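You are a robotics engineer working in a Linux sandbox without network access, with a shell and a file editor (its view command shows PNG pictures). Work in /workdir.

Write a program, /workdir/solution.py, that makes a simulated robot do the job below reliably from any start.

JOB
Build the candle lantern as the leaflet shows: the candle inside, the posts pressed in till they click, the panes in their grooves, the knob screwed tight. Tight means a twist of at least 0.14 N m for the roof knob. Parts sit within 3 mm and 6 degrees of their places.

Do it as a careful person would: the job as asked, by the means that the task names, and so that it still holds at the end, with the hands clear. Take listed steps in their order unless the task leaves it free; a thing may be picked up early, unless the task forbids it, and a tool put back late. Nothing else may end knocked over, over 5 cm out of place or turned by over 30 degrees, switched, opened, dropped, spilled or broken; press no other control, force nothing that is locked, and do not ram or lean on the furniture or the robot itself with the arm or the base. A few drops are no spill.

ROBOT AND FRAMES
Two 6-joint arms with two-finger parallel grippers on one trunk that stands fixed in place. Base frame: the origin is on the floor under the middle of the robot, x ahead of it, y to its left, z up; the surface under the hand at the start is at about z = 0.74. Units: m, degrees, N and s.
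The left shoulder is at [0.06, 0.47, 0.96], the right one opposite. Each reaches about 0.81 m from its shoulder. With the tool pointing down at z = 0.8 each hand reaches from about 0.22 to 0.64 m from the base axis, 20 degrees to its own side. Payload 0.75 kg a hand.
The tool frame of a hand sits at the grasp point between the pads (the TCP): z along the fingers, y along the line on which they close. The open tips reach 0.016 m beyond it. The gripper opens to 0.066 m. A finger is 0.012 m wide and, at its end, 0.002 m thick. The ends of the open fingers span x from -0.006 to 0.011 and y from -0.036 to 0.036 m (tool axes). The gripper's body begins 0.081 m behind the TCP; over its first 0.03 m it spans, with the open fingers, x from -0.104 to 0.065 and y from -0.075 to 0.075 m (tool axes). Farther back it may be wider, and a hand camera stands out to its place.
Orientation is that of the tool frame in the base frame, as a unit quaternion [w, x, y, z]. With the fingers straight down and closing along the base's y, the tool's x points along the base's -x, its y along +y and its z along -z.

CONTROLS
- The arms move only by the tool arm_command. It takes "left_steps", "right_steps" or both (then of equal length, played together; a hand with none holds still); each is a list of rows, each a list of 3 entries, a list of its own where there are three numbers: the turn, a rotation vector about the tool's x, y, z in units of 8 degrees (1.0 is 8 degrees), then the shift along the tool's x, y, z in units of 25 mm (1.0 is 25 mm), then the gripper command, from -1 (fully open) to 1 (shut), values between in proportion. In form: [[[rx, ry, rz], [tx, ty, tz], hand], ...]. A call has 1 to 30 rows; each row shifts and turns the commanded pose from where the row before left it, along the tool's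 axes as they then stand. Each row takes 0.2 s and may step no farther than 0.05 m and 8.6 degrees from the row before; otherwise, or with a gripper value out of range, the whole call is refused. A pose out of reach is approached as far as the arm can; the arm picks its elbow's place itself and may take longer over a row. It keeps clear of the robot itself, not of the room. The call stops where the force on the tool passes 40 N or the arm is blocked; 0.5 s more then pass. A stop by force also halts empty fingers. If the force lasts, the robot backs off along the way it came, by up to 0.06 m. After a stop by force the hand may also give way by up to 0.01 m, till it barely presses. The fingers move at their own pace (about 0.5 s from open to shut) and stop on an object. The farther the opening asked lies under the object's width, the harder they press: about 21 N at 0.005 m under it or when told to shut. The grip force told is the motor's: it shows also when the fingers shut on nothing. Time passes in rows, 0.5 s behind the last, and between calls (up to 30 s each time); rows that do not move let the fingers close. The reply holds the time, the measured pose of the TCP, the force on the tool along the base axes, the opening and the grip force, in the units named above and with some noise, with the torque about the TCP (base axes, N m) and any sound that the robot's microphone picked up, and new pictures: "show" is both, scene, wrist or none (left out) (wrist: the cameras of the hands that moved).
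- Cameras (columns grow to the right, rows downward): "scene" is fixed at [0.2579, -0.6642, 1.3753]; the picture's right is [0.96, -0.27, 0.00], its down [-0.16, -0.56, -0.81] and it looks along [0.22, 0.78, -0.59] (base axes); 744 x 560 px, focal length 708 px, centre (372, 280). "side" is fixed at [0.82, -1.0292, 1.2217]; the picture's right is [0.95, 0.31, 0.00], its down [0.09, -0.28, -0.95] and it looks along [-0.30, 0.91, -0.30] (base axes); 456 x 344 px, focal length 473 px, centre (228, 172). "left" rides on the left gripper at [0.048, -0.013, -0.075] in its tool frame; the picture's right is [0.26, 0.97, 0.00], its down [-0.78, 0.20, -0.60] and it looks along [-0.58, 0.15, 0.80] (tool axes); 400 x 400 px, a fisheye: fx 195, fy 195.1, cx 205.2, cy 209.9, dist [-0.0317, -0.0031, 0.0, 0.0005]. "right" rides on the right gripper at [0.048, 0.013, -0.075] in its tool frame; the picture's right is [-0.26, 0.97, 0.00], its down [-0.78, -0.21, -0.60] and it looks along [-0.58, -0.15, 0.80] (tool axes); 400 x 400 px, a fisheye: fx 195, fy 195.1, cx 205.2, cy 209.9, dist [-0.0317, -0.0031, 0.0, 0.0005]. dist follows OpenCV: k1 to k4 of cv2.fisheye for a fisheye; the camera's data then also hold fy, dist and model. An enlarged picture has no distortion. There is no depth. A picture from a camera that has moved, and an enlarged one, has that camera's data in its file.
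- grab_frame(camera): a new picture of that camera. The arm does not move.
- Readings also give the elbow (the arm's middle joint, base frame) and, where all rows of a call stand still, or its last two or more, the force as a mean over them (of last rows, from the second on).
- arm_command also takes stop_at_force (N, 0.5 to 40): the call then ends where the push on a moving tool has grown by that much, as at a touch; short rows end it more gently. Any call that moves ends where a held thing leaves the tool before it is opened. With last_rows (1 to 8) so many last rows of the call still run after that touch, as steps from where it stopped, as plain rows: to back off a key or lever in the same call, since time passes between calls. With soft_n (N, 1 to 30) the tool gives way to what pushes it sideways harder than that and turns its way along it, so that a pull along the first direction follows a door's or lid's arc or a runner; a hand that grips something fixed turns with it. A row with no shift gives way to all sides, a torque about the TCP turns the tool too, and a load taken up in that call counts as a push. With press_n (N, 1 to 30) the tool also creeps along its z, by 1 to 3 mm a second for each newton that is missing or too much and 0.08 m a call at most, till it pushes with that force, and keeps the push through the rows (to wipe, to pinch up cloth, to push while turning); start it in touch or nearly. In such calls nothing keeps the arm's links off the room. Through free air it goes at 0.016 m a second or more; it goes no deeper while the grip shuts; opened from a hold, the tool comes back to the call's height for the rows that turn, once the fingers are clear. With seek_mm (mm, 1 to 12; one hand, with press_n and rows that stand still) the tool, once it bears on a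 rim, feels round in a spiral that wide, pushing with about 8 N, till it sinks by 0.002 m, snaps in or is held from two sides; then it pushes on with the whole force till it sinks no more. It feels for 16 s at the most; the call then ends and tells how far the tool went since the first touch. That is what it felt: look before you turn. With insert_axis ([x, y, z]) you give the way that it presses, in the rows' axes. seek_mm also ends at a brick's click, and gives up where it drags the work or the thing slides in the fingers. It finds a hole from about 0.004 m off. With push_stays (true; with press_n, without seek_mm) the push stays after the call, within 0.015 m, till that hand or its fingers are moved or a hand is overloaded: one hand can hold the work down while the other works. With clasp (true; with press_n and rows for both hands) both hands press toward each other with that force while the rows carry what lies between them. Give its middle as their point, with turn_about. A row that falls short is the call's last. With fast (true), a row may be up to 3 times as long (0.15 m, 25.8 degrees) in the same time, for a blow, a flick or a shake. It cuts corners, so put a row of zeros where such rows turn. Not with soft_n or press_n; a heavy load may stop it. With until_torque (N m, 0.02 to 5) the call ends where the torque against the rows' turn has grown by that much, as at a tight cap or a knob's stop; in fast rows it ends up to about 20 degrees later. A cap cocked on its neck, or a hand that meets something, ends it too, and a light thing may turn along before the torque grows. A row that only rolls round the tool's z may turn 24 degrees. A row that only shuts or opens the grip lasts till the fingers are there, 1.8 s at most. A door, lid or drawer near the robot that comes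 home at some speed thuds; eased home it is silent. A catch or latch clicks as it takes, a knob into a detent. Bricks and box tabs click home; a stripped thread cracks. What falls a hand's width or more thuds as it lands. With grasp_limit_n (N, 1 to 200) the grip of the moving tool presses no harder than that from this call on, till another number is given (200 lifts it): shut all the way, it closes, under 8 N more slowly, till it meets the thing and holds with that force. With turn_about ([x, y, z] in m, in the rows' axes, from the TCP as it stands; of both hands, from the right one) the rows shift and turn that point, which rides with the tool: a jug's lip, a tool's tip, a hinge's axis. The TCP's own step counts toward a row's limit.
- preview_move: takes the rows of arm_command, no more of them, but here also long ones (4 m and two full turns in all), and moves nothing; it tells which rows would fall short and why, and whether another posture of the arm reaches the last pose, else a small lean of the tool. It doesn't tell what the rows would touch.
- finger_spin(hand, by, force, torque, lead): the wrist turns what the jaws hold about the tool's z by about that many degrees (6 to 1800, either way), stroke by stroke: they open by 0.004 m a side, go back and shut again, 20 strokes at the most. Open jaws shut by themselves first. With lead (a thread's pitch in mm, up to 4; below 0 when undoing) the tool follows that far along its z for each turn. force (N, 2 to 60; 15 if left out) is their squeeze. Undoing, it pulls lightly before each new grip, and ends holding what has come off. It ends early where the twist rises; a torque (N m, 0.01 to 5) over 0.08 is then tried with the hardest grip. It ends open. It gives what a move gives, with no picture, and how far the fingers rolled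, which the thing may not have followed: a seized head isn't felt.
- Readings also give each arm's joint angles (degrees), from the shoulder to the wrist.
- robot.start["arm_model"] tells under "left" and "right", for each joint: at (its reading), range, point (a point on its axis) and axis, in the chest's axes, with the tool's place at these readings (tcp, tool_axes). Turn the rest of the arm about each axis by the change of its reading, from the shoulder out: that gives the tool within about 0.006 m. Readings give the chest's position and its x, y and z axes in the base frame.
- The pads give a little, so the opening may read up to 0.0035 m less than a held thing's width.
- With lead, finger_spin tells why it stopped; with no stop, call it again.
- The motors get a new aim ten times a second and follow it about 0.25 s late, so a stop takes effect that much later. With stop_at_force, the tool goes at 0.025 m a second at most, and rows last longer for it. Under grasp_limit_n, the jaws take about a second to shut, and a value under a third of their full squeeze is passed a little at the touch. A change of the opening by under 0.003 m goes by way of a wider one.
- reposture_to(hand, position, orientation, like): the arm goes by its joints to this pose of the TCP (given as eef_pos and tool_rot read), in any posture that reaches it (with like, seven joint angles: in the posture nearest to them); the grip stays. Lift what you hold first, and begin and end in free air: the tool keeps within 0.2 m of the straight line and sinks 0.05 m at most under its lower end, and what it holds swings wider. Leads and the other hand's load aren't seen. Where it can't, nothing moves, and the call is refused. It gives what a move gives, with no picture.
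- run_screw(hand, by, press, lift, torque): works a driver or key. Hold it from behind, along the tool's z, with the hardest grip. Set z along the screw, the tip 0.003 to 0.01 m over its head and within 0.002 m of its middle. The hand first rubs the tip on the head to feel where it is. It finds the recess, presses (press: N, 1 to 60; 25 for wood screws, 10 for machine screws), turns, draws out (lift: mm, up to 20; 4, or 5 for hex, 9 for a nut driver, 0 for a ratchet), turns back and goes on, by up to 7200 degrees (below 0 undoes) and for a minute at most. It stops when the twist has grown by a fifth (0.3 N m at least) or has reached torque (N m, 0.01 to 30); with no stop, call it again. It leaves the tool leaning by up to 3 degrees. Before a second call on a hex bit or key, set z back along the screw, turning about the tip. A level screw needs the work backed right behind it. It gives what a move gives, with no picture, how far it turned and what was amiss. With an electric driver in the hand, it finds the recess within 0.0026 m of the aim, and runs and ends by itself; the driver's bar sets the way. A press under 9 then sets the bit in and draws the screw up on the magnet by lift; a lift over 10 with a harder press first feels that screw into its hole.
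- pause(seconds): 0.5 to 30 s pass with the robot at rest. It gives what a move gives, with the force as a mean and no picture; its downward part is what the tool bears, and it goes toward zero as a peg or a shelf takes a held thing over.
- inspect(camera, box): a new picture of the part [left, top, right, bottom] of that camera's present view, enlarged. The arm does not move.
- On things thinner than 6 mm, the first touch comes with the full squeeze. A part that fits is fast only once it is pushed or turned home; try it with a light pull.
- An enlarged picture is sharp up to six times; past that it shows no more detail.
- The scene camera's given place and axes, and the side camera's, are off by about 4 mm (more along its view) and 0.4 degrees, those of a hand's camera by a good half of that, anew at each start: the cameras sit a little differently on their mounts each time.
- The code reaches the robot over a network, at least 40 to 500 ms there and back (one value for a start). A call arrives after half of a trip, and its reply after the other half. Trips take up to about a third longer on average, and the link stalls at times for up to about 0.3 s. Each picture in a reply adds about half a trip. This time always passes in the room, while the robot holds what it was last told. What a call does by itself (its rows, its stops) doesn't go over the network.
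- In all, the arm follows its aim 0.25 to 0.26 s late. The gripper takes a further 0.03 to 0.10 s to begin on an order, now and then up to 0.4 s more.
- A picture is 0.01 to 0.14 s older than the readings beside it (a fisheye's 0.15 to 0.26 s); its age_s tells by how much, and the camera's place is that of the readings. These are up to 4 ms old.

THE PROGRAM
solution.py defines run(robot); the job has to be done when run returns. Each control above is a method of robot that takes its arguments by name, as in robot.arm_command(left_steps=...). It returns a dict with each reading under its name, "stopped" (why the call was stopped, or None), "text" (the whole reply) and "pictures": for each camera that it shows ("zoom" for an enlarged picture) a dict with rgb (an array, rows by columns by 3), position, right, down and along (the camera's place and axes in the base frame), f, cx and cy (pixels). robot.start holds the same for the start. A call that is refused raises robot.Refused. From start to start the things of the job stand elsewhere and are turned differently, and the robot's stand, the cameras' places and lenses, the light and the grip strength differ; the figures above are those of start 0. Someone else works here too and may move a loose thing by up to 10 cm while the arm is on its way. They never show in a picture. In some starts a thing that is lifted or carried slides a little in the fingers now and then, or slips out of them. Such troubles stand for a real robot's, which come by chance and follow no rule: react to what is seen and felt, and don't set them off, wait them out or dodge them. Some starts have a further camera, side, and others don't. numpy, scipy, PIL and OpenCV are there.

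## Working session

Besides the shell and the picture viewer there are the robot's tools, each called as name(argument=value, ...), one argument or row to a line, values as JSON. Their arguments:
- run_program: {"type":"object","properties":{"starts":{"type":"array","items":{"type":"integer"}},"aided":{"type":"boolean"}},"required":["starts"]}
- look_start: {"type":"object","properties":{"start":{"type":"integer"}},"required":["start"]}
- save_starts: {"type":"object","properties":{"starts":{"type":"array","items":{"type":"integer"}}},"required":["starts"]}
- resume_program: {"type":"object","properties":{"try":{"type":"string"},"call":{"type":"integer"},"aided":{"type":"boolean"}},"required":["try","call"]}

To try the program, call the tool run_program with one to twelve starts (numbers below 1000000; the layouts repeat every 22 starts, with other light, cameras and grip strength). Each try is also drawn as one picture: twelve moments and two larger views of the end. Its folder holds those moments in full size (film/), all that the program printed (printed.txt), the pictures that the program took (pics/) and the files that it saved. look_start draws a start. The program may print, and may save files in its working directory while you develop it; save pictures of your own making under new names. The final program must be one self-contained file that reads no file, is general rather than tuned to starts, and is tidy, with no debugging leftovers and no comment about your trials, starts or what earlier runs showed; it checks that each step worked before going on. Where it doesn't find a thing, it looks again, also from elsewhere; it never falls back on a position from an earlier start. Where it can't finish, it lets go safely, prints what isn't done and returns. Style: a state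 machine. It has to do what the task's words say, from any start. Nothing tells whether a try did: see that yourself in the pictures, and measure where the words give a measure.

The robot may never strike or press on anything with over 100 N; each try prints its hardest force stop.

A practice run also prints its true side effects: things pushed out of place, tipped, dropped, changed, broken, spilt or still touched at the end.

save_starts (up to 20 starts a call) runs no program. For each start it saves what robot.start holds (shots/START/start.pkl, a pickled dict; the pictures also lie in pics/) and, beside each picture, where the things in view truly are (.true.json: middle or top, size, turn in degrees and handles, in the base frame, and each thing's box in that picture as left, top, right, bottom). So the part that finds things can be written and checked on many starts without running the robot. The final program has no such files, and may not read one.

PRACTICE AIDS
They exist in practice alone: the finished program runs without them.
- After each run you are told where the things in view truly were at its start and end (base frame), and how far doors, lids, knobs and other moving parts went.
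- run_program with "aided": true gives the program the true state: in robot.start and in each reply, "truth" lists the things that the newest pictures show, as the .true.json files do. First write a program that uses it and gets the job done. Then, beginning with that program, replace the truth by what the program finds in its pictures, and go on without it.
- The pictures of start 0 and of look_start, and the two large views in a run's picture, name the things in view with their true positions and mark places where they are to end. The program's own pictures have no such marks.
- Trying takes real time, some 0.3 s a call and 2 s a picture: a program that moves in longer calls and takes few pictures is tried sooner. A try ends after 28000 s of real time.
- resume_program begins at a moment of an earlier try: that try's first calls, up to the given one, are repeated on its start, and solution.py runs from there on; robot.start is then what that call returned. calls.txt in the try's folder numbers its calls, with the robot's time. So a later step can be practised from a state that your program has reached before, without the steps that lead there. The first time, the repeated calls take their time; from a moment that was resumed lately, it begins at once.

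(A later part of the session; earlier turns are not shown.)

```bash
cd /workdir; cat src/60_plan.py
```

```text
# ---------------------------------------------------------------- grasps and paths

class Grip:
    """How a part is held and set in (mm, degrees, N).

    width: across the pads; height: of the pinch on the part; depth: of the pinch along the fingers from the TCP;
    folds: the part's symmetry about its axis; play: how much wider the fingers open; sink: how far the part slides
    into its seat, under that push; spots: where it may be pinched, the deeper the better; twists: of the pads against its faces;
    lead: how far ahead of the spot leaning fingers stand, so that their low corners lie on it.
    """

    def __init__(self, width, height, depth, folds, play, sink=0, push=0, spots=((0, 0, 0),), twists=(0,), steepest=40,
                 lead=0):
        self.width, self.height, self.depth, self.sink = width * MM, height * MM, depth * MM, sink * MM
        self.push, self.lead = push, lead * MM
        self.turns = np.arange(folds) * 2 * math.pi / folds
        self.pitches = np.arange(0, steepest + 1, 10) * DEG
        self.ways = [pose(np.array(spot) * MM, rot_z(twist * DEG)) for spot in spots for twist in twists]
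        self.opening = min(FULL_OPENING, self.width + play * MM)

    def holds(self, opening):
        return max(0.8 * MM, self.width - 4.5 * MM) < opening < self.width + 3 * MM

    def tool(self, pitch, way):
        """The tool's pose in the part's frame."""
        corner = max(0.0, self.depth - 0.009) * math.sin(pitch)
        reach = self.depth + max(0.0, pitch - 40 * DEG) * 0.015
        ahead = self.lead if pitch else 0.0
        return way @ pose((ahead, 0, self.height + corner), pointing(0, pitch)) @ pose((0, 0, -reach))


ROUND = 18
GRIPS = {
    "socket": Grip(46, 12.5, 12, ROUND, play=14, sink=RECESS_DEPTH, push=6),
    "candle": Grip(39, 37, 2, ROUND, play=18, sink=13, push=6, steepest=50),
    "post": Grip(18, 72, 2, 4, play=12, sink=TENON, push=14),
    "pane": Grip(3, 72, 2, 2, play=15, sink=POST_TOP, push=5, spots=((2, 0, 0), (11, 0, 4), (11, 0, 8), (11, 0, 12))),
    "frame": Grip(22, 7.5, 11, 4, play=14, sink=9, push=8, spots=((0, -44, 0), (0, 44, 0))),
    "roof": Grip(34, 46, 8, 4, play=18, sink=SPIGOT, push=7, twists=(0, 45)),
    "knob": Grip(26.6, 14.5, 8, ROUND, play=16, sink=12, push=4, steepest=50),
}
HANDLES = {
    "base": Grip(42.3, 20.5, 16, 4, play=12, push=6, spots=((0, -44.85, 0), (0, 44.85, 0)), lead=5),
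    "post": Grip(18, 56, 2, 4, play=12, steepest=20),
    "pane": Grip(3, 56, 6, 2, play=13),
}


class Carry:
    """A planned move of a part: the arm, the tool's pose in the part's frame, and where the part is to go."""

    def __init__(self, merit, thing, grip, arm, pitch, grasp, goal):
        self.merit, self.thing, self.grip = merit, thing, grip
        self.arm, self.pitch, self.grasp, self.goal = arm, pitch, grasp, goal


def spun(T, angle):
    return T @ pose(R=rot_z(angle))


def best_stance(arm, tools, rise, opening, obstacles, above=0.0):
    """Of the tool poses, the one with the most reach to spare and room around it, up to rise above it.

    Returns its merit, from 0 to 1, and its number, or None if none has a merit above the given one.
    """
    ranked = []
    for k, T in enumerate(tools):
        slack = min(arm.slack(T), arm.slack(lifted(T, rise)))
        if slack > 0:
            sideways = abs(arm.joints(T)[5]) / math.pi
            ranked.append((min(1.0, 0.3 + slack / (28 * DEG)) * (1 - 0.25 * sideways ** 2), k))
    best = None
    for ease, k in sorted(ranked, reverse=True):
        room = 1.0
        for height in (0.0, 0.025, 0.06):
            if ease * room > above:
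                hand = arm.hand_solids(lifted(tools[k], height), opening)
                room = min(room, (clearance(hand[:2], obstacles) + 0.001) / 0.012,
                           (min(clearance(hand[2:], obstacles), room_clearance(hand[2:])) - 0.003) / 0.016)
        if ease * room > above:
            above, best = ease * room, (ease * room, k)
    return best


def plan_carry(world, arms, thing, goals, sink=0.0, pitches=None, beside=(), drag=False):
    """The best way to take the thing to one of the goals; beside are things that the fingers may come near.

    With drag, the thing is a handle: it keeps its turn, and what it stands in comes along.
    """
    grip = (HANDLES if drag else GRIPS)[thing.kind]
    here = world.solids([thing, *beside])
    there = world.solids([*world.members(thing.root), *beside]) if drag else here
    best = None
    for pitch in grip.pitches if pitches is None else pitches:
        for arm in arms:
            for way in grip.ways:
                liking = (1 - 0.5 * pitch - 10 * way[0, 3]) * (1 - 30 * way[2, 3]) * 0.75 ** thing.failures.count((arm, pitch))
                tool = grip.tool(pitch, way)
                grasps = [spun(np.eye(4), angle) @ tool for angle in grip.turns]
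                for choice in np.arange(len(grasps)).reshape((-1, 1) if drag else (1, -1)):
                    floor = (best.merit if best else 0.03) / liking
                    take = best_stance(arm, [thing.T @ grasps[k] for k in choice], 0.03, grip.opening, here, floor)
                    if take is None:
                        continue
                    ends = [spun(goal, angle) for goal in goals for angle in grip.turns[choice]]
                    leave = best_stance(arm, [end @ tool for end in ends], sink + 0.02, grip.opening, there, floor)
                    if leave is not None:
                        k = choice[take[1]]
                        best = Carry(min(take[0], leave[0]) * liking, thing, grip, arm, pitch, grasps[k],
                                     spun(ends[leave[1]], -grip.turns[k]))
    return best


def within_reach(arm, T):
    """T, drawn toward the shoulder as far as the arm needs."""
    for _ in range(60):
        q = arm.joints(T)
        if q[2] > JOINT_LOW[2] and q[1] < JOINT_HIGH[1]:
            break
        T = shifted(T, unit((arm.shoulder[:3, 3] - T[:3, 3]) * (1, 1, 0)) * 0.004)
    return T


def plan_path(world, arm, goal, pace):
    """Joint angles that lead up, over and down to goal, no higher than the things in the way demand."""
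    start = arm.tool
    held = [thing for thing in world.things if thing.root.parent is arm]
    obstacles = world.solids(held)

    def room(T):
        bodies = arm.hand_solids(T, arm.asked if not held else arm.opening)
        bodies += [(thing.shape, T @ inv(start) @ thing.T) for thing in held]
        return min(clearance(bodies, obstacles), room_clearance(bodies))

    ample = 0.048 if held and arm.held.kind in ("candle", "post", "pane") else 0.03
    needed = min(ample, 0.9 * max(room(start), 0.01), 0.9 * max(room(goal), 0.01))
    best = None
    for height in np.arange(min(start[2, 3], goal[2, 3]), 1.13, 0.025):
        up, down = (within_reach(arm, lifted(T, max(0.0, height - T[2, 3]))) for T in (start, goal))
        first, last = arm.joints(up), arm.joints(down)
        count = 1 + int(max(norm(up[:3, 3] - down[:3, 3]) / pace, np.abs(last - first).max() / (4 * pace)))
        shares = (1 - np.cos(np.linspace(0, math.pi, count + 3)[1:])) / 4 + np.linspace(0, 0.5, count + 3)[1:]
        over = [first + (last - first) * share for share in shares]
        spare = 1.0
        for q, share in zip(over, shares):
            far = min(share, 1 - share) * norm(up[:3, 3] - down[:3, 3])
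            spare = min(spare, room(arm.tool_at(q)) - min(ample, needed + 0.3 * far))
            if spare < (best[0] if best else -1.0):
                break
        else:
            best = (spare, arm.line(start, up, pace) + over + arm.line(down, goal, 0.6 * pace))
            if spare >= 0:
                break
    return best[1] if best else arm.line(start, goal, 0.6 * pace)


# ---------------------------------------------------------------- laying out the work

SHOULDERS = np.array([[0.06, 0.47], [0.06, -0.47]])
UPRIGHT_REACH = 0.551
RACK_SHIFT, RACK_TURN = 0.037, 21 * DEG
ASIDE_COSTS = {"socket": 1.0, "candle": 1.2, "knob": 0.7, "frame": 2.2, "roof": 3.5}
HAUL_COST, BARRED = 1.3, 100.0


class Haul:
    """A way (x, y, yaw) on which to drag a thing over the table, and the parts that stand on it."""

    def __init__(self, thing, way, blockers, cost):
        self.thing, self.way, self.blockers, self.cost = thing, way, blockers, cost
        self.stays = np.allclose(way[0], way[-1])
        self.goal = on_table(way[-1])
        self.carry = None


def footprint(thing):
    return apply(thing.T, np.vstack([thing.shape.points[::4], thing.shape.corners]))[:, :2]


def gaps(places, shape, thing):
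    if np.linalg.norm(places[..., :2] - thing.T[:2, 3], axis=-1).min() > shape.radius + thing.shape.radius + 0.04:
        return np.full(places.shape[:-1], 0.04)
    return box_distances(places, shape, footprint(thing)).min(-1)


def edge_spare(world, places, shape):
    """How far the shape at each place keeps from the table's near edge."""
    hx, hy, _ = shape.corners.max(0)
    return places[..., 0] - hx * np.abs(np.cos(places[..., 2])) - hy * np.abs(np.sin(places[..., 2])) - world.edge


def wrist_distance(centres, yaws):
    """How far from the left shoulder the wrist is when a pane that stands so is held with a fair lean."""
    lean = 0.085 * np.stack([np.cos(yaws), np.sin(yaws)], axis=-1)
    return np.minimum(*(np.linalg.norm(centres + side * lean - SHOULDERS[0], axis=-1) for side in (-1, 1)))


def reach_cost(spare, ample):
    return np.maximum(ample - spare, 0) / 0.016 + np.maximum(0.004 - spare, 0) / 0.002


def site_costs(world, places, leeway=0.0):
    """How hard it is for the arms to build with the base at each place."""
    xy, yaw = places[..., :2], places[..., 2]
    left, right = (np.linalg.norm(xy - shoulder, axis=-1) for shoulder in SHOULDERS)
    spare = [UPRIGHT_REACH - np.minimum(left, right), 0.695 - right, edge_spare(world, places, SHAPES["base"]) + 0.024]
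    for a in yaw + np.arange(4).reshape(-1, *[1] * yaw.ndim) * math.pi / 2:
        spare.append(0.57 - wrist_distance(xy + POST_SPAN * MM * np.stack([np.sin(a), -np.cos(a)], axis=-1), a))
    return reach_cost(np.min(spare, axis=0) + leeway, 0.028) + 3.0 * (left > UPRIGHT_REACH + leeway)


def ranked_hauls(world, thing, ends, bows, costs, room):
    """The cheapest hauls along bowed ways to those ends. The first end is where the thing stands."""
    start = place_of(thing.T)
    share = np.linspace(0, 1, 9)[:, None, None]
    across = (ends - start)[:, [1, 0, 2]] * (1, -1, 0) * bows[:, None]
    ways = (start + (ends - start) * share + across * 4 * share * (1 - share)).transpose(1, 0, 2)
    moves = np.arange(len(ends)) > 0
    costs = costs + moves * (HAUL_COST + np.abs(bows) + 3 * np.linalg.norm((ends - start) * (1, 1, 0.1), axis=1))
    costs += BARRED * (moves & (np.linalg.norm((ends - start) * (1, 1, 0.09), axis=1) < 0.016))
    blocked = {}
    for other in world.roots():
        if other is not thing:
            near = gaps(ways, thing.shape, other)
            blocked[other] = moves & ((near.min(1) < np.minimum(0.012, near[:, 0] - 0.002)) | (near[:, -1] < room))
            costs += np.where(blocked[other], ASIDE_COSTS.get(other.kind, BARRED),
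                              moves * np.maximum(2.2 * room - near[:, -1], 0) * 15)
    return [Haul(thing, ways[k], [other for other in blocked if blocked[other][k]], costs[k])
            for k in np.argsort(costs)[:30] if k == 0 or costs[k] < BARRED]


def base_hauls(world):
    """Ways to sites where the left hand can stand upright over the lantern and both hands reach it."""
    base = world.one("base")
    start = place_of(base.T)
    grid = np.array(np.meshgrid(np.arange(0.31, 0.48, 0.01), np.arange(-0.09, 0.16, 0.01),
                                start[2] + np.arange(-45, 46, 15) * DEG, np.arange(-0.3, 0.31, 0.15))).reshape(4, -1).T
    grid = grid[site_costs(world, grid[:, :3]) % 3.0 < 1.0]
    grid = np.vstack([np.r_[start, 0], grid[site_costs(world, grid[:, :3]) < 4.0]])
    costs = site_costs(world, grid[:, :3], leeway=0.007 * (np.arange(len(grid)) == 0))
    return ranked_hauls(world, base, grid[:, :3], grid[:, 3], costs, 0.017)


def rack_ends(world, rack, shifts, turns):
    """Where the rack stands, and places that it may take: those so shifted and turned from its home."""
    start, home = place_of(rack.T), place_of(rack.home)
    ends = np.array([(x, y, turn_) for x, y in shifts for turn_ in turns]) + home
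    ends[:, 2] = start[2] + wrap(ends[:, 2] - start[2])
    return np.vstack([start, ends[edge_spare(world, ends, rack.shape) > -0.012]]), home


def pane_rack_hauls(world):
    """Ways that bring the farthest pane in the rack within the left arm's reach."""
    rack = world.one("pane rack")
    steps = np.arange(-0.036, 0.037, 0.006)
    ends, home = rack_ends(world, rack, [(x, y) for x in steps for y in steps if math.hypot(x, y) < RACK_SHIFT],
                           np.linspace(-RACK_TURN, RACK_TURN, 15))
    across = np.stack([-np.sin(ends[:, 2]), np.cos(ends[:, 2])], axis=-1)
    spare = np.min([np.ones(len(ends))] + [0.592 - wrist_distance(ends[:, :2] + across * pane.local[1, 3], ends[:, 2])
                                           for pane in world.children(rack)], axis=0)
    strays = np.square(np.c_[ends[:, :2] - home[:2], wrap(ends[:, 2] - home[2])] / (RACK_SHIFT, RACK_SHIFT, RACK_TURN))
    costs = reach_cost(spare, 0.024) + 0.3 * strays.sum(1)
    return ranked_hauls(world, rack, ends, np.zeros(len(ends)), costs, 0.005)


def post_rack_hauls(world):
    """Shifts of the post rack, ranked by how well they make room for the base and the pane rack."""
    rack, base = world.one("post rack"), world.one("base")
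    if apart(rack.T, rack.home) > RACK_SHIFT / 2:
        return []
    shifts = [RACK_SHIFT * np.array([math.cos(a), math.sin(a)]) for a in np.arange(12) * math.pi / 6]
    ends, _ = rack_ends(world, rack, shifts, [0.0])
    hauls = ranked_hauls(world, rack, ends, np.zeros(len(ends)), np.zeros(len(ends)), 0.008)
    before, least = (rack.T, base.T), math.inf
    for haul in hauls:
        if haul.cost + HAUL_COST < least:
            rack.put(haul.goal)
            site = base_hauls(world)[0]
            base.put(site.goal)
            haul.cost += site.cost + pane_rack_hauls(world)[0].cost
            least = min(least, haul.cost)
            rack.put(before[0])
            base.put(before[1])
        else:
            haul.cost = math.inf
    return sorted(hauls, key=lambda haul: haul.cost)


def pull_share(arm, way):
    """How much of the way leads toward the shoulder. The soft arm pulls far better than it pushes sideways."""
    steps = np.diff(way[:, :2], axis=0)
    inward = sum(step @ unit(arm.shoulder[:2, 3] - place) for step, place in zip(steps, way[:, :2]))
    return inward / max(0.05, np.linalg.norm(steps, axis=1).sum())


def plan_haul(world, arms, hauls):
    """The first of the hauls for which a hand finds a good hold; None if staying is better."""
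    for haul in hauls:
        if haul.stays:
            break
        thing = haul.thing
        carries = [plan_carry(world, [arm], handle, [haul.goal @ inv(thing.T) @ handle.T], beside=haul.blockers, drag=True)
                   for arm in arms for handle in ([thing] if thing.kind == "base" else world.children(thing))]
        haul.carry = max((carry for carry in carries if carry and carry.merit > 0.15), default=None,
                         key=lambda carry: carry.merit + (thing.kind == "base") * 1.5 * pull_share(carry.arm, haul.way))
        if haul.carry:
            return haul
    return None


def free_spots(world, thing, kept=None):
    """Poses on bare table with finger room for the thing, off the way of a haul that is to be kept free."""
    half = thing.shape.corners[:, :2].max()
    places = np.array(np.meshgrid(np.arange(world.edge + 0.012 + half, 0.64, 0.02), np.arange(half - 0.26, 0.45, 0.02),
                                  [yaw_of(thing.T)])).reshape(3, -1).T
    others = [other for other in world.roots() if other is not thing]
    free = np.all([gaps(places, thing.shape, other) > 0.02 for other in others], axis=0)
    ways = [(other.shape, place_of(other.T)[None]) for other in others]
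    for shape, way in ways + ([(kept.thing.shape, kept.way)] if kept else []):
        free &= box_distances(way, shape, places).min(0) > half + 0.03
    return [on_table(place) for place in places[free]]


def plan_relay(world, arms, thing, spots):
    """A carry to one of the spots, the earlier in the list the better."""
    best = None
    for arm in arms:
        near = [T for T in spots if apart(T, arm.shoulder) < 0.68]
        for first in range(0, min(len(near), 60), 6):
            carry = plan_carry(world, [arm], thing, near[first:first + 6])
            if carry and (best is None or carry.merit > best.merit + 0.05):
                best = carry
            if carry and carry.merit > 0.5 - first / 60:
                break
    return best


def awkwardness(arms, T, site, room):
    """How far a spot lies out of easy reach, too near to the table's edge, or within that room round the lantern's site."""
    far = min(apart(T, arm.shoulder) for arm in arms)
    return max(0.0, far - 0.56) + max(0.0, room - apart(T, site)) + max(0.0, 0.29 - T[0, 3])


def plan_aside(world, arms, thing, kept):
    """A carry out of the way of a haul, to a free spot nearby from which the thing can be taken again later."""
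    site = kept.goal if kept.thing.kind == "base" else world.one("base").T
    room = 0.0 if thing.kind in ("socket", "candle") else 0.18
    spots = sorted(free_spots(world, thing, kept), key=lambda T: apart(T, thing.T) + 3 * awkwardness(arms, T, site, room))
    return plan_relay(world, arms, thing, spots)


def plan_handover(world, arms, thing, taker):
    """A carry to a free spot where the taker gets a better hold of the thing."""
    base = world.one("base")
    spots = sorted((T for T in free_spots(world, thing) if apart(T, thing.T) > 0.03),
                   key=lambda T: apart(T, thing.T) + 3 * max(0.0, 0.17 - apart(T, base.T)))
    for reach in (0.56, 0.67):
        carry = plan_relay(world, arms, thing, [T for T in spots if 0.25 < apart(T, taker.shoulder) < reach])
        if carry:
            return carry
    return None


def plan_righting(world, arms, thing):
    """A carry that turns a toppled part about the line of the pads and lets it go where it will come to stand.

    One that stands on its head is laid on its side first; one that lies awkwardly is first laid down elsewhere.
    """
    grip, obstacles, site, tilt = GRIPS[thing.kind], world.solids([thing]), world.one("base").T, thing.shape.tilt
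    pinch, rest = apply(thing.shape.stance, (0, 0, grip.height)), math.pi / 2 * (tilt > 2)
    spots = sorted(free_spots(world, thing), key=lambda T: apart(T, thing.T) + 3 * awkwardness(arms, T, site, 0.17))
    best = Carry(0.01, thing, grip, None, None, None, None)
    for (left, liking), arm, lean, roll in itertools.product(
            ((rest, 1.0), (rest + 10 * DEG, 0.9), (rest + 20 * DEG, 0.6), (tilt, 0.1)),
            arms, np.arange(-40, 51, 10) * DEG, (0, math.pi)):
        grasp = pose(pinch, pointing(0, -lean) @ rot_z(roll)) @ pose((0, 0, -max(grip.depth + 0.002, 0.020 - pinch[2])))
        take = abs(tilt - lean - left) < 52 * DEG and best_stance(arm, [thing.T @ grasp], 0.03, grip.opening, obstacles)
        stance = SHAPES[thing.kind].toppled(left).stance @ inv(thing.shape.stance)
        near = [T for T in spots if take and (left < 0.5 or 0.3 < apart(T, arm.shoulder) < 0.5)]
        for first in range(0, len(near), 20):
            share = liking * (1 - first / 300) * 0.75 ** thing.failures.count((arm, lean))
            ends = [upright(*T[:3, 3], arm.heading_to(T[:3, 3]) + way * DEG) @ stance
                    for T in near[first:first + 20:2] for way in (0, -25, 25, -50, 50)]
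            if take[0] * share <= best.merit:
                break
            leave = best_stance(arm, [end @ grasp for end in ends], 0.02, grip.opening, obstacles, best.merit / share)
            if leave:
                best = Carry(min(take[0], leave[0]) * share, thing, grip, arm, lean, grasp, ends[leave[1]])
    return best if best.arm else None
```

```bash
cd /workdir; sed -n 1,260p src/90_machine.py
```

```text
# ---------------------------------------------------------------- the job

SEATED = np.r_[2 * MM, 2 * MM, 2 * MM, 3 * DEG, 3 * DEG, 3 * DEG]
ON_STUD = np.r_[0.5 * MM, 0.5 * MM, 5 * MM, 0.5 * DEG, 0.5 * DEG, 0.1 * DEG]
BESIDE = {"socket": ("base",), "candle": ("base", "socket"), "frame": ("post", "pane"), "roof": ("frame", "knob"),
          "knob": ("roof",)}
HAULS = {"socket": {"post rack": post_rack_hauls, "base": base_hauls}, "pane": {"pane rack": pane_rack_hauls}}
RACK_SINKS = {"post rack": TENON * MM, "pane rack": 0.018}
ROLL_RANGE = 160 * DEG
TIGHT = 0.2


class Seat:
    """A place in the lantern, in the base's frame (mm), and the part that sits in it."""

    def __init__(self, kind, x, y, z, quarter=0):
        self.kind, self.local, self.part = kind, upright(x * MM, y * MM, z * MM, quarter * math.pi / 2), None


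def lantern_seats():
    top = BASE_TOP + POST_TOP
    return [Seat("socket", 0, 0, BASE_TOP - RECESS_DEPTH), Seat("candle", 0, 0, BASE_TOP - RECESS_DEPTH + SOCKET_FLOOR),
            *(Seat("post", sx * POST_SPAN, sy * POST_SPAN, BASE_TOP) for sx, sy in CORNERS),
            *(Seat("pane", x * POST_SPAN, y * POST_SPAN, BASE_TOP, x) for x, y in ((0, 1), (1, 0), (0, -1), (-1, 0))),
            Seat("frame", 0, 0, top), Seat("roof", 0, 0, top + FRAME_TOP - SPIGOT),
            Seat("knob", 0, 0, top + FRAME_TOP - SPIGOT + CHIMNEY_TOP)]


class Job:
    """A carry under way. Its goal rides with the holder, if it has one; it fills the seat, if it has one."""

    def __init__(self, carry, holder=None, sink=0.0, seat=None):
        self.carry, self.arm, self.thing = carry, carry.arm, carry.thing
        self.holder, self.sink, self.seat = holder, sink, seat
        self.local = inv(holder.T) @ carry.goal if holder else carry.goal
        self.origin = (self.thing.parent, self.thing.local)
        self.tries = self.setbacks = 0
        self.threading = False

    def turn_back(self):
        """Makes the place that the part came from its goal."""
        self.holder, self.local = self.origin
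        self.sink = RACK_SINKS.get(self.holder.kind, self.sink) if self.holder else 0.0
        self.seat, self.tries, self.threading = None, 0, False

    @property
    def goal(self):
        return self.holder.T @ self.local if self.holder else self.local

    @property
    def covers(self):
        """Whether the held part hides its seat from the hand's camera."""
        return self.seat is not None and self.seat.kind == "roof"

    @property
    def height(self):
        return self.thing.T[2, 3] - self.goal[2, 3]

    def tool(self, height):
        """The tool's pose that holds the part so high over its goal. From the third try on it feels round it."""
        aside = 0.0 if self.tries < 2 else 2.2 * MM if self.thing.kind in ("frame", "roof") else 1.2 * MM
        way = self.tries * 137 * DEG
        return shifted(self.goal, (aside * math.cos(way), aside * math.sin(way), height)) @ inv(self.thing.local)


class Builder(Worker):
    """The state machine. Each state is a method that returns the name of the next."""

    def __init__(self, robot):
        super().__init__(robot)
        self.seats = lantern_seats()
        self.job = self.haul = None
        self.record = self.attempts = 0

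    def work(self, state="survey"):
        while state:
            dev_state(self, state)  #D
            try:
                state = getattr(self, state)()
            except Trouble as trouble:
                print(f"{state}: {trouble}")
                self.troubles += 1
                state = ("report" if state == "clear" else "clear" if state == "give_up"
                         else "recover" if self.troubles < 7 else "give_up")

    @property
    def base(self):
        return self.world.one("base")

    def open_seats(self):
        """The empty seats of the step that is due, the farthest from the left shoulder first."""
        empty = [seat for seat in self.seats if seat.part is None]
        return sorted((seat for seat in empty if seat.kind == empty[0].kind),
                      key=lambda seat: -apart(self.base.T @ seat.local, self.arms[0].shoulder))

    def spare_parts(self, kind):
        """The parts of a kind that are not yet built in, the nearest to the left shoulder first."""
        used = [seat.part for seat in self.seats]
        return sorted((thing for thing in self.world.all(kind) if thing not in used),
                      key=lambda thing: apart(thing.T, self.arms[0].shoulder))

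    # -- looking

    def survey(self):
        """Looks over the table with all the cameras, from many places."""
        world = self.world
        fixed = [self.scene_view(), self.overview()]
        self.review(fixed, fixed)
        views = self.map_table(fixed, [view for arm in reversed(self.arms) for view in self.survey_views(arm)])
        for arm in self.arms: print(arm.name, (arm.flaws / np.r_[[DEG] * 6, [MM] * 3, [DEG] * 3, [MM] * 3, [DEG] * 3]).round(1))  #D
        world.edge = near_edge(views, world)
        for thing in world.roots():
            thing.home = thing.T
        return "recover" if world.lost() else "decide"

    def recover(self):
        """Draws the hands back, looks where everything is now, and goes on from there."""
        job = self.job
        for arm in self.arms:
            self.back_off(arm)
        if self.world.edge is None:
            return "survey"
        if job and job.arm.held and job.threading and self.roof_hangs():
            return "carry"
        if job and not job.arm.held and not (job.seat and job.seat.part):
            job.thing.lose(job.origin, (job.holder, job.local))
            job.thing.failures.append((job.arm, job.carry.pitch))
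        goal = job and job.goal
        self.audit()
        if not (job and job.arm.held):
            return "decide"
        job.setbacks, job.threading = job.setbacks + 1, False
        if job.tries >= 8 or job.setbacks == 3 or apart(goal, job.goal) > 0.02 or job.seat not in (None, *self.open_seats()):
            job.turn_back()
        return "carry"

    def audit(self):
        """Looks round the table and at the roof or the part just set in, and empties its seat if it is not in it."""
        views = self.look_round()
        self.review(views[::2], views)
        for seat in self.seats:
            part = seat.part
            if part and not self.base.lost and seat.kind != "post" and (seat.kind == "roof" or self.job and self.job.seat is seat):
                fit = seek(views, self.world, part, part.T)
                if fit.count > 40 and not sits(fit, part.T):
                    print(f"audit: the {part.kind} is out of its seat")
                    seat.part = None
                    part.lose((part.parent, part.local))
                    find(views[::2], views, self.world, part)
        if self.base.lost or self.world.lost() and self.troubles < 3:
            raise Trouble("not found: " + ", ".join(thing.kind for thing in self.world.lost()))

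    def examine(self):
        """Looks closely at a round part that has fallen. If it does not stand, it is to be set upright."""
        world = self.world
        thing = next(thing for thing in world.roots() if thing.unsure or thing.shape.tilt)
        arm = min(self.arms, key=lambda arm: apart(thing.T, arm.shoulder))
        (x, y, z), size = apply(thing.T, thing.shape.middle), thing.shape.radius + 0.016
        views = []
        for heading in (-35, 35):
            view, = self.survey_views(arm, [(x, y * arm.side, z + 0.07, heading, 5, 0)])
            views.append(arm.zoom(view, [(x + sx * size, y + sy * size, z) for sx, sy in CORNERS]))
        find_stance(views, world, thing)
        for view in views: overlay(view, [(alone(thing), thing.T)], "stance")  #D
        if not thing.shape.tilt:
            return "decide"
        carry = plan_righting(world, self.arms, thing) or thing.kind == "knob" and plan_handover(world, self.arms, thing, arm)
        if not carry:
            raise Trouble(f"no way found to set the {thing.kind} upright")
        self.job = Job(carry)
        return "fetch"

    # -- choosing

    def decide(self):
        self.job, seats = None, self.open_seats()
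        filled = sum(seat.part is not None for seat in self.seats)
        if filled > self.record:
            self.record, self.attempts, self.troubles = filled, 0, 0
        self.attempts += 1
        if self.attempts > 20:
            return "give_up"
        if not seats:
            return "inspect"
        if any(thing.unsure or thing.shape.tilt for thing in self.world.roots()):
            return "examine"
        self.haul = self.due_haul(seats[0].kind)
        if self.haul and not self.haul.blockers:
            return "drag"
        carry = self.haul and plan_aside(self.world, self.arms, self.haul.blockers[0], self.haul)
        self.job = Job(carry) if carry else self.due_job(seats)
        if self.job is None:
            raise Trouble(f"no way found to go on with the {seats[0].kind}")
        return "sight" if self.job.covers and self.job.thing.parent is None else "fetch"

    def due_haul(self, step):
        for kind, planner in HAULS.get(step, {}).items():
            haul = self.world.one(kind).hauled < 5 and plan_haul(self.world, self.arms, planner(self.world))
            if haul:
                return haul
        return None

    def screwing_arms(self, goal):
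        """The arms that can stand upright over the knob's place; at first only those that do so with ease."""
        point = apply(goal, (0, 0, GRIPS["knob"].height + GRIPS["knob"].depth + 0.03))
        slacks = [arm.slack(pose(point, pointing(arm.heading_to(point)))) for arm in self.arms]
        least = np.clip(max(slacks) / 2, 0, 10 * DEG) if self.attempts < 5 else 0
        return [arm for arm, slack in zip(self.arms, slacks) if slack > least]

    def due_job(self, seats):
        """A carry into one of the seats, or else to a spot on the table from where that will be possible."""
        kind, base = seats[0].kind, self.base
        grip, arms, pitches = GRIPS[kind], self.arms, None
        if kind == "knob":
            arms, pitches = self.screwing_arms(base.T @ seats[0].local), [0.0]
        beside = [thing for thing in self.world.members(base) if thing.kind in BESIDE.get(kind, ())]
        parts, best = self.spare_parts(kind), None
        for seat in seats:
            for part in parts:
                carry = plan_carry(self.world, arms, part, [base.T @ seat.local], grip.sink, pitches, beside)
                if carry and (best is None or carry.merit > best.carry.merit):
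                    best = Job(carry, base, grip.sink, seat)
                if best and best.carry.merit > 0.25:
                    return best
        loose = parts and kind in ASIDE_COSTS and parts[0].parent is None
        if loose and arms and (best is None or kind == "knob" and self.attempts < 4):
            taker = min(arms, key=lambda arm: apart(parts[0].T, arm.shoulder))
            carry = plan_handover(self.world, self.arms, parts[0], taker)
            return Job(carry) if carry else best
        return best

    # -- moving the base and the racks

    def drag(self):
        thing, carry, way = self.haul.thing, self.haul.carry, self.haul.way
        arm = carry.arm
        print("  drag", thing.kind, (way[-1] - way[0]) / (MM, MM, DEG), "merit", round(carry.merit, 2), arm.name, show(carry.grasp))  #D
        thing.hauled += 1
        self.pinch(carry)
        link = inv(thing.T) @ arm.tool
        length = np.linalg.norm(np.diff(way, axis=0) * (1, 1, 0.12), axis=1).sum()
        shares = np.linspace(0, 1, 2 + int(length / 0.011))[1:]
        places = np.array([np.interp(shares, np.linspace(0, 1, len(way)), column) for column in way.T]).T
        if thing.kind == "base":
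            places = np.vstack([places, way[-1] + 0.005 * unit((way[-1] - way[-2]) * (1, 1, 0))])
        try:
            lag = arm.haul([on_table(place) @ link for place in places], carry.grip.push)
        finally:
            thing.put(on_table(place_of(arm.tool @ inv(link))))
        self.withdraw(carry)
        self.track([arm.look()], thing)
        print("  dragged, off", (place_of(thing.T) - way[-1]) / (MM, MM, DEG))  #D
        if lag > 0.015:
            raise Trouble(f"the {thing.kind} did not follow")
        return "decide"

    # -- carrying a part
```

```bash
cd /workdir; sed -n 261,510p src/90_machine.py
```

```text
    def sight(self):
        """The part will hide its seat from the hand's camera, so the empty hand first looks from the same place."""
        job, arm = self.job, self.job.arm
        self.travel(arm, lifted(job.goal @ job.carry.grasp, job.sink + 0.01))
        self.track([arm.look()], job.holder)
        return "fetch"

    def fetch(self):
        job = self.job
        print("  plan", job.thing.kind, "seat" if job.seat else "table", round(job.carry.merit, 2), job.arm.name, show(job.thing.T @ job.carry.grasp), "->", show(job.goal @ job.carry.grasp))  #D
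        if job.thing.kind == "knob" and job.thing.parent:
            self.pinch(job.carry)
            return "screw"
        self.take(job.carry)
        self.rise(job.arm, 0.03, 0.005)
        self.check_hold(job.arm, [job.arm.look()])
        if job.seat and job.thing.kind == "knob":
            job.local = spun(job.local, job.arm.joints(job.tool(0))[5] + ROLL_RANGE - 10 * DEG)
        return "carry"

    def carry(self):
        job = self.job
        self.travel(job.arm, within_reach(job.arm, job.tool(job.sink + 0.033)))
        return "align"

    def look_at_job(self):
        """Measures the held part and its holder in the same pictures. Gives how far that shifted the tool's goal.

        Near its stud the knob may catch the thread and draw the roof along, so the lantern is measured only before.
        """
        job, arm, thing = self.job, self.job.arm, self.job.thing
        before, views = job.tool(0), [arm.look()]
        if thing.kind in ("post", "pane"):
            views.append(arm.zoom(views[0], apply(thing.T, thing.shape.corners[thing.shape.corners[:, 2] < 0.02])))
        self.check_grip(arm)
        if job.holder and not job.covers and not job.threading:
            self.track(views, job.holder)
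            job.threading = thing.kind == "knob"
        fit = self.check_hold(arm, views)
        if job.seat and fit.support < 0.6 and fit.match < 0.45:
            raise Trouble(f"the {thing.kind} cannot be made out in the fingers")
        return apart(before @ thing.local, job.tool(0) @ thing.local)

    def align(self):
        job = self.job
        tip = (0, 0, -TENON * MM if job.thing.kind == "post" else 0)
        self.look_at_job()
        job.arm.settle(job.tool(job.sink + 0.008), 1.5 * MM, 2 * MM, apply(job.thing.local, tip), tries=3)
        for _ in range(3 if job.holder else 0):
            shift = self.look_at_job()
            miss = job.arm.settle(job.tool(job.sink + 0.006), 0.5 * MM, 2 * MM, apply(job.thing.local, tip))
            print("  aligned", round(shift * 1000, 2), (miss * 1000).round(2), "off", fmt(gap(job.goal, job.thing.T)))  #D
            if norm(miss * (1, 1, 0.5)) > 4 * MM:
                raise Trouble(f"the {job.thing.kind} does not come to rest over its place")
            if shift < 1.2 * MM:
                break
        return "insert"

    def lower(self, height, pace=0.003, push=None):
        """Lowers the held part to that height over its goal. Gives by how much it stayed above that."""
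        job = self.job
        job.arm.glide(job.tool(height), pace, free=False, push=None if push is None else -UP * push)
        print("  lower %.1f push %s:" % (height * 1000, push), fmt(gap(job.goal, job.thing.T)), job.arm.force, round(job.arm.opening * 1000, 1))  #D
        return job.height - height

    def insert(self):
        job = self.job
        if job.holder is None:
            self.lower(0.0, push=4)
            return "release"
        ways = {"post": self.press_post, "pane": self.slide_pane, "knob": self.start_knob}
        if ways.get(job.seat and job.seat.kind, self.set_in)():
            return "screw" if job.seat and job.seat.kind == "knob" else "release"
        job.arm.glide(job.tool(job.sink + 0.012), 0.005, free=False)
        job.tries += 1
        print("retry:", job.thing.kind, job.tries)  #D
        if job.tries >= 8:
            raise Trouble(f"the {job.thing.kind} does not go in")
        return "align"

    def set_in(self):
        self.lower(0.0)
        return self.lower(0.0, push=min(8, self.job.carry.grip.push)) < min(3.5 * MM, 0.6 * self.job.sink)

    def press_post(self):
        arm, snaps = self.job.arm, self.job.arm.snaps
        if self.lower(0.003) > 0.006 and self.lower(0.003, push=6) > 0.006:
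            return False
        for push in (self.job.carry.grip.push, 20, 26):
            self.lower(0.0, push=push)
            if arm.snaps > snaps:
                return True
        return False

    def slide_pane(self):
        job = self.job
        if self.lower(job.sink - 0.011) > 0.005 and self.lower(job.sink - 0.011, push=3) > 0.005:
            return False
        self.look_at_job()
        off = gap(job.goal, job.thing.T)
        print("  entered", fmt(off))  #D
        if abs(off[1]) + 0.04 * abs(off[5]) > 0.005 or job.height > job.sink - 0.004:
            return False
        if self.lower(job.sink / 2, 0.006) > 0.008 or self.lower(0.002, 0.006) > 0.008:
            return False
        self.lower(0.0)
        return self.lower(0.0, push=job.carry.grip.push) < 0.008

    def start_knob(self):
        return self.lower(THREAD * MM, push=self.job.carry.grip.push) < 3.5 * MM

    def release(self):
        job, thing = self.job, self.job.thing
        self.check_grip(job.arm)
        thing.put(job.goal, job.holder)
        job.arm.held = None
        if job.seat:
            job.seat.part = thing
        self.withdraw(job.carry)
        if thing.shape.tilt:
            thing.put(on_table((*apply(thing.T, thing.shape.middle)[:2], 0.0)))
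            return "decide"
        view = job.arm.look()
        if job.holder is None:
            self.track([view], thing)
            return "decide"
        if not job.covers:
            self.track([view], job.holder, without=thing)
        fit = refine([view], alone(thing), thing.T, SEATED, self.world.solids([thing]))
        print("  seated", round(fit.support, 2), fit.count, fmt(gap(thing.T, fit.T)), "match", round(fit.match, 2))  #D
        if not sits(fit, thing.T):
            raise Trouble(f"the {thing.kind} does not sit right")
        return "decide"

    # -- the knob

    def roof_hangs(self):
        """Whether the held knob has drawn the roof up with it."""
        job, roof = self.job, self.world.one("roof")
        T = job.thing.T @ inv(lifted(job.goal, THREAD * MM)) @ roof.T
        fit = refine([job.arm.look()], alone(roof), T, ASKEW, self.world.solids([roof]))
        print("  hangs?", round(fit.support, 2), round(fit.match, 2), fit.count, fmt(gap(T, fit.T)))  #D
        return fit.support > 0.7 and norm(gap(T, fit.T)[:3]) < 0.01

    def rest_knob(self, height):
        """From here on the knob rides on the roof's stud, that high over its seat."""
        job, knob = self.job, self.job.thing
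        knob.put(lifted(job.goal, height), self.world.one("roof"))
        job.arm.held, job.origin = None, (knob.parent, knob.local)

    def bear_on_knob(self):
        """Grips the knob hard and presses it down, so that the roof stays in the frame while it is turned."""
        arm = self.job.arm
        arm.grip(0.0, grasp_limit_n=200)
        if not self.job.carry.grip.holds(arm.opening):
            raise Trouble("the fingers missed the knob")
        arm.glide(lifted(arm.tool, -1.5 * MM), free=False, push=-4 * UP)

    def regrip_knob(self):
        """Opens the fingers, turns the wrist back, looks how far down the knob is and centres the hand on it."""
        job, arm, knob = self.job, self.job.arm, self.job.thing
        arm.relax()
        arm.grip(job.carry.grip.opening)
        arm.roll(-ROLL_RANGE - arm.q[5], 23 * DEG, rests=1)
        view = arm.look()
        self.track([view], job.holder, without=knob)
        fit = refine([view], alone(knob), lifted(job.goal, job.height), ON_STUD, self.world.solids([knob]))
        print("  knob", round(fit.support, 2), round(fit.match, 2), fit.count, fmt(gap(job.goal, fit.T)))  #D
        if fit.support < 0.5:
            raise Trouble("the knob is not on its stud")
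        self.rest_knob(fit.T[2, 3] - job.goal[2, 3])
        goal = knob.T @ job.carry.grip.tool(0.0, np.eye(4))
        miss = arm.settle(spun(goal, arm.q[5] - arm.joints(goal)[5]), 0.8 * MM, 1.5 * MM, tries=3)
        print("  centred", (miss * 1000).round(1))  #D

    def screw(self):
        job, arm = self.job, self.job.arm
        self.rest_knob(job.height)
        for _ in range(14):
            self.bear_on_knob()
            pace = 5 if job.height < 2.6 * MM else 20
            snug = arm.roll(ROLL_RANGE - arm.q[5], pace * DEG, until_torque=0.1)
            print("  stroke", snug, "q5 %.0f" % (arm.q[5] / DEG), round(arm.twist, 2), arm.force, round(arm.opening * 1000, 1))  #D
            self.regrip_knob()
            if snug and job.height < 2.5 * MM:
                return "tighten"
        raise Trouble("the knob does not run down")

    def tighten(self):
        """Turns on in small steps till the twist, less that of the idle wrist, shows the knob to be tight."""
        job, arm = self.job, self.job.arm

        def twists(count):
            for _ in range(count):
                arm.roll(1.5 * DEG, 2 * DEG, rests=3)
                yield arm.twist

        idle = np.mean(list(twists(5))[1:])
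        self.bear_on_knob()
        felt = [0.0]
        for twist in twists(60):
            felt.append(twist - idle)
            if np.mean(felt[-2:]) > TIGHT or (len(felt) > 8 and min(felt[-7:]) > 0.16):
                job.seat.part = job.thing
                break
        print("  tighten idle", round(idle, 3), np.round(felt, 2).tolist())  #D
        self.withdraw(job.carry)
        if job.seat.part is None:
            raise Trouble("the knob does not come tight")
        return "decide"

    # -- the end

    def inspect(self):
        self.audit()
        return "decide" if self.open_seats() else "clear"

    def give_up(self):
        """Takes a part that a hand still holds back to where it came from."""
        job = self.job
        if job and job.arm.held:
            job.turn_back()
            self.travel(job.arm, within_reach(job.arm, job.tool(job.sink + 0.02)))
            job.arm.settle(job.tool(job.sink + 0.006), 0.5 * MM, 2 * MM)
            self.lower(0.0, push=4)
            job.thing.put(job.goal, job.holder)
            self.withdraw(job.carry)
        return "clear"

    def clear(self):
        for arm in self.arms:
            if arm.asked < arm.opening:
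                arm.grip(arm.opening + 0.012)
            self.back_off(arm)
            self.park(arm)
        return "report"

    def report(self):
        missing = [seat.kind for seat in self.seats if seat.part is None]
        print("not done: " + ", ".join(missing) if missing else "The lantern is built.")
        return None


def run(robot):
    Builder(robot).work()
```

```bash
cd /workdir; grep -n "slid?\|does not\|cannot" runs/046_start110/log.txt | head -40; python3 dev/sheet.py 046_start110 tmp/s110.jpg 426_left 429_left 430_zoom 434_left 435_zoom 456_left 457_zoom 2>&1 | tail -3; cat dev/sheet.py
```

```text
61:   slid? 0.76 0.66 [ 2.84 -0.25 -2.33] [-0.14 -2.88 -0.  ]
99:   slid? 0.68 0.7 [ 0.19  0.58 -1.12] [ 0.03  1.74 -0.02]
130:   slid? 0.72 0.66 [ 2.06 -0.25 -2.71] [-0.38 -2.54 -0.02]
172:   slid? 0.81 0.71 [-1.94  0.3   0.38] [0.02 2.35 0.16]
201:   slid? 0.78 0.61 [ 0.74 -0.09 -0.58] [-0.32  0.02 -0.03]
297:   slid? 0.9 0.59 [1.89 1.14 0.4 ] [-0.02 -0.06 -0.04]
378:   slid? 0.74 0.46 [ 0.99 -0.32 -5.75] [-0.15 -4.    0.36]
387:   slid? 0.87 0.55 [-0.28  0.39 -1.95] [-0.02  0.08  0.16]
411:   slid? 0.76 0.5 [  1.07  -0.13 -12.24] [ 0.11 -6.25 -0.3 ]
416:   slid? 0.71 0.42 [ 4.52  0.38 23.36] [ 0.48 -1.29  0.47]
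420:align: the pane does not come to rest over its place
432:   slid? 0.98 0.56 [ 2.71  0.89 15.76] [ -0.38 -12.12   0.12]
542:   slid? 0.83 0.62 [-1.38  0.59 -1.67] [-0.1   2.88  0.05]
561:   slid? 0.63 0.7 [ 0.75 -0.13 -1.68] [-0.03  0.58 -0.01]
565:   slid? 0.84 0.59 [ 0.38 -0.15 -1.31] [-0.01 -0.51 -0.  ]
581:   slid? 0.58 0.45 [ 6.61 -0.95  0.13] [ -0.02 -24.01   0.02]
585:   slid? 0.56 0.49 [ 5.57 -0.56  2.32] [ -0.   -25.48   0.01]
606:   slid? 0.59 0.58 [ 4.15 -1.22 -0.7 ] [  0.   -19.79   0.  ]
import sys,cv2,numpy as np
run=sys.argv[1]; out=sys.argv[2]; names=sys.argv[3:]
ims=[]
for n in names:
    im=cv2.imread(f'/workdir/runs/{run}/pics/{n}.png') if not n.startswith('v') else cv2.imread(f'/workdir/runs/{run}/{n}.jpg')
    h,w=im.shape[:2]; im=cv2.resize(im,(int(w*440/h),440)); 
    c=np.zeros((440,440,3),np.uint8); x=max(0,(im.shape[1]-440)//2); im=im[:,x:x+440]; c[:,:im.shape[1]]=im
    cv2.putText(c,n,(5,20),0,.7,(255,255,255),2); ims.append(c)
while len(ims)%3: ims.append(np.zeros_like(ims[0]))
cv2.imwrite(out,np.vstack([np.hstack(ims[i:i+3]) for i in range(0,len(ims),3)]))
```

```bash
cd /workdir; grep -n "haul\|drag" runs/046_start113/log.txt | head -70
```

```text
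72:-- drag #83 t=271.6
73:  drag base [-163.0456  -35.3732    0.    ] merit 0.79 left [0.0 44.9 36.5] yaw 0.0 lean [0. 0.]
82:    haul 0 [-7.7 -6.6  0. ] dz -0.2 [0. 0. 0.] 6 [ 5.8 -3.4 11.2] 42.5
83:    haul 1 [-16.2 -13.6   0. ] dz -0.3 [-2.2 -1.9  0. ] 6.0 [ 9.5 -1.2  9.1] 42.5
84:    haul 2 [-24.5 -18.6   0. ] dz -0.0 [-6.7 -5.7  0. ] 6.0 [19.3 -5.4  8.8] 42.2
85:    haul 3 [-29.2 -22.5   0. ] dz -0.2 [-13.5 -10.9   0. ] 6.0 [19.6  0.2  9.6] 42.2
87:  dragged, off [158.8086  34.8468   1.6855]
88:drag: the base did not follow
99:-- drag #119 t=346.6
100:  drag base [-158.5445  -34.901     0.    ] merit 0.93 left [0.0 44.9 36.5] yaw 0.0 lean [0. 0.]
102:drag: the base is not where it was
115:-- drag #143 t=413.0
116:  drag base [-135.8364   12.418     0.    ] merit 0.87 left [-2.2 44.9 37.5] yaw 180.0 lean [-9.9  0. ]
121:    haul 0 [-10.2  -1.   -0. ] dz 0.1 [0. 0. 0.] 6 [ 13.9 -12.7   0. ] 42.1
122:    haul 1 [-13.3  -4.5   0. ] dz -0.1 [-2.9 -0.3  0. ] 6.0 [ 15.2 -12.6  -0.1] 42.1
123:    haul 2 [-16.   -6.7   0. ] dz -0.0 [-6.6 -1.5  0. ] 6.0 [ 16.2 -11.3   1.5] 42.1
124:    haul 3 [-16.1  -8.3  -0. ] dz 0.1 [-11.1  -3.4   0. ] 6.0 [17.2 -9.6  1.8] 42.1
125:    haul 4 [-12.9  -7.6   0. ] dz -0.1 [-15.6  -5.7   0. ] 6.0 [16.7 -6.9  3.9] 42.0
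126:    haul 5 [-13.   -7.2   0. ] dz -0.1 [-18.5  -7.6   0. ] 6.0 [16.5 -5.4  3.3] 42.0
127:    haul 6 [-12.7  -6.5  -0. ] dz 0.2 [-18.4  -7.9   0. ] 6.0 [14.9 -4.2  2.6] 42.0
128:    haul 7 [-10.9  -5.8   0. ] dz -0.0 [-18.3  -8.1   0. ] 6.0 [14.6 -4.4  2.7] 42.0
129:    haul 8 [-11.2  -5.    0. ] dz -0.1 [-18.2  -8.3   0. ] 6.0 [15.7 -5.5  1.3] 42.0
130:    haul 9 [-10.   -4.9  -0. ] dz 0.2 [-18.2  -8.3   0. ] 6.0 [13.2 -7.5 -0.5] 42.0
131:    haul 10 [-10.3  -4.3   0. ] dz -0.1 [-18.2  -8.4   0. ] 6.0 [15.  -4.7  1.3] 42.0
132:    haul 11 [-11.4  -3.3   0. ] dz -0.2 [-18.2  -8.3   0. ] 6.0 [13.9 -5.1  2.5] 42.0
133:    haul 12 [-10.3  -3.2  -0. ] dz 0.0 [-18.4  -7.9   0. ] 6.0 [14.1 -5.6  5. ] 42.0
134:    haul 13 [-10.1  -3.5   0. ] dz -0.1 [-18.5  -7.6   0. ] 6.0 [14.8 -6.5  2.7] 42.2
135:    haul 14 [-9.9 -3.5  0. ] dz -0.1 [-18.5  -7.5   0. ] 6.0 [14.7 -5.8  3.5] 42.2
136:    haul 15 [-5.6 -3.4  0. ] dz -0.2 [-18.6  -7.4   0. ] 6.0 [8.4 2.1 3.1] 42.2
137:    haul 16 [-5.6 -3.4  0. ] dz -0.2 [-18.5  -7.6   0. ] 6.0 [10.9 -0.8  5. ] 42.2
138:    haul 17 [-5.6 -3.4  0. ] dz -0.2 [-18.4  -7.9   0. ] 6.0 [ 9.9 -0.7  4.9] 42.2
140:  dragged, off [1.7148 3.2511 1.7269]
```

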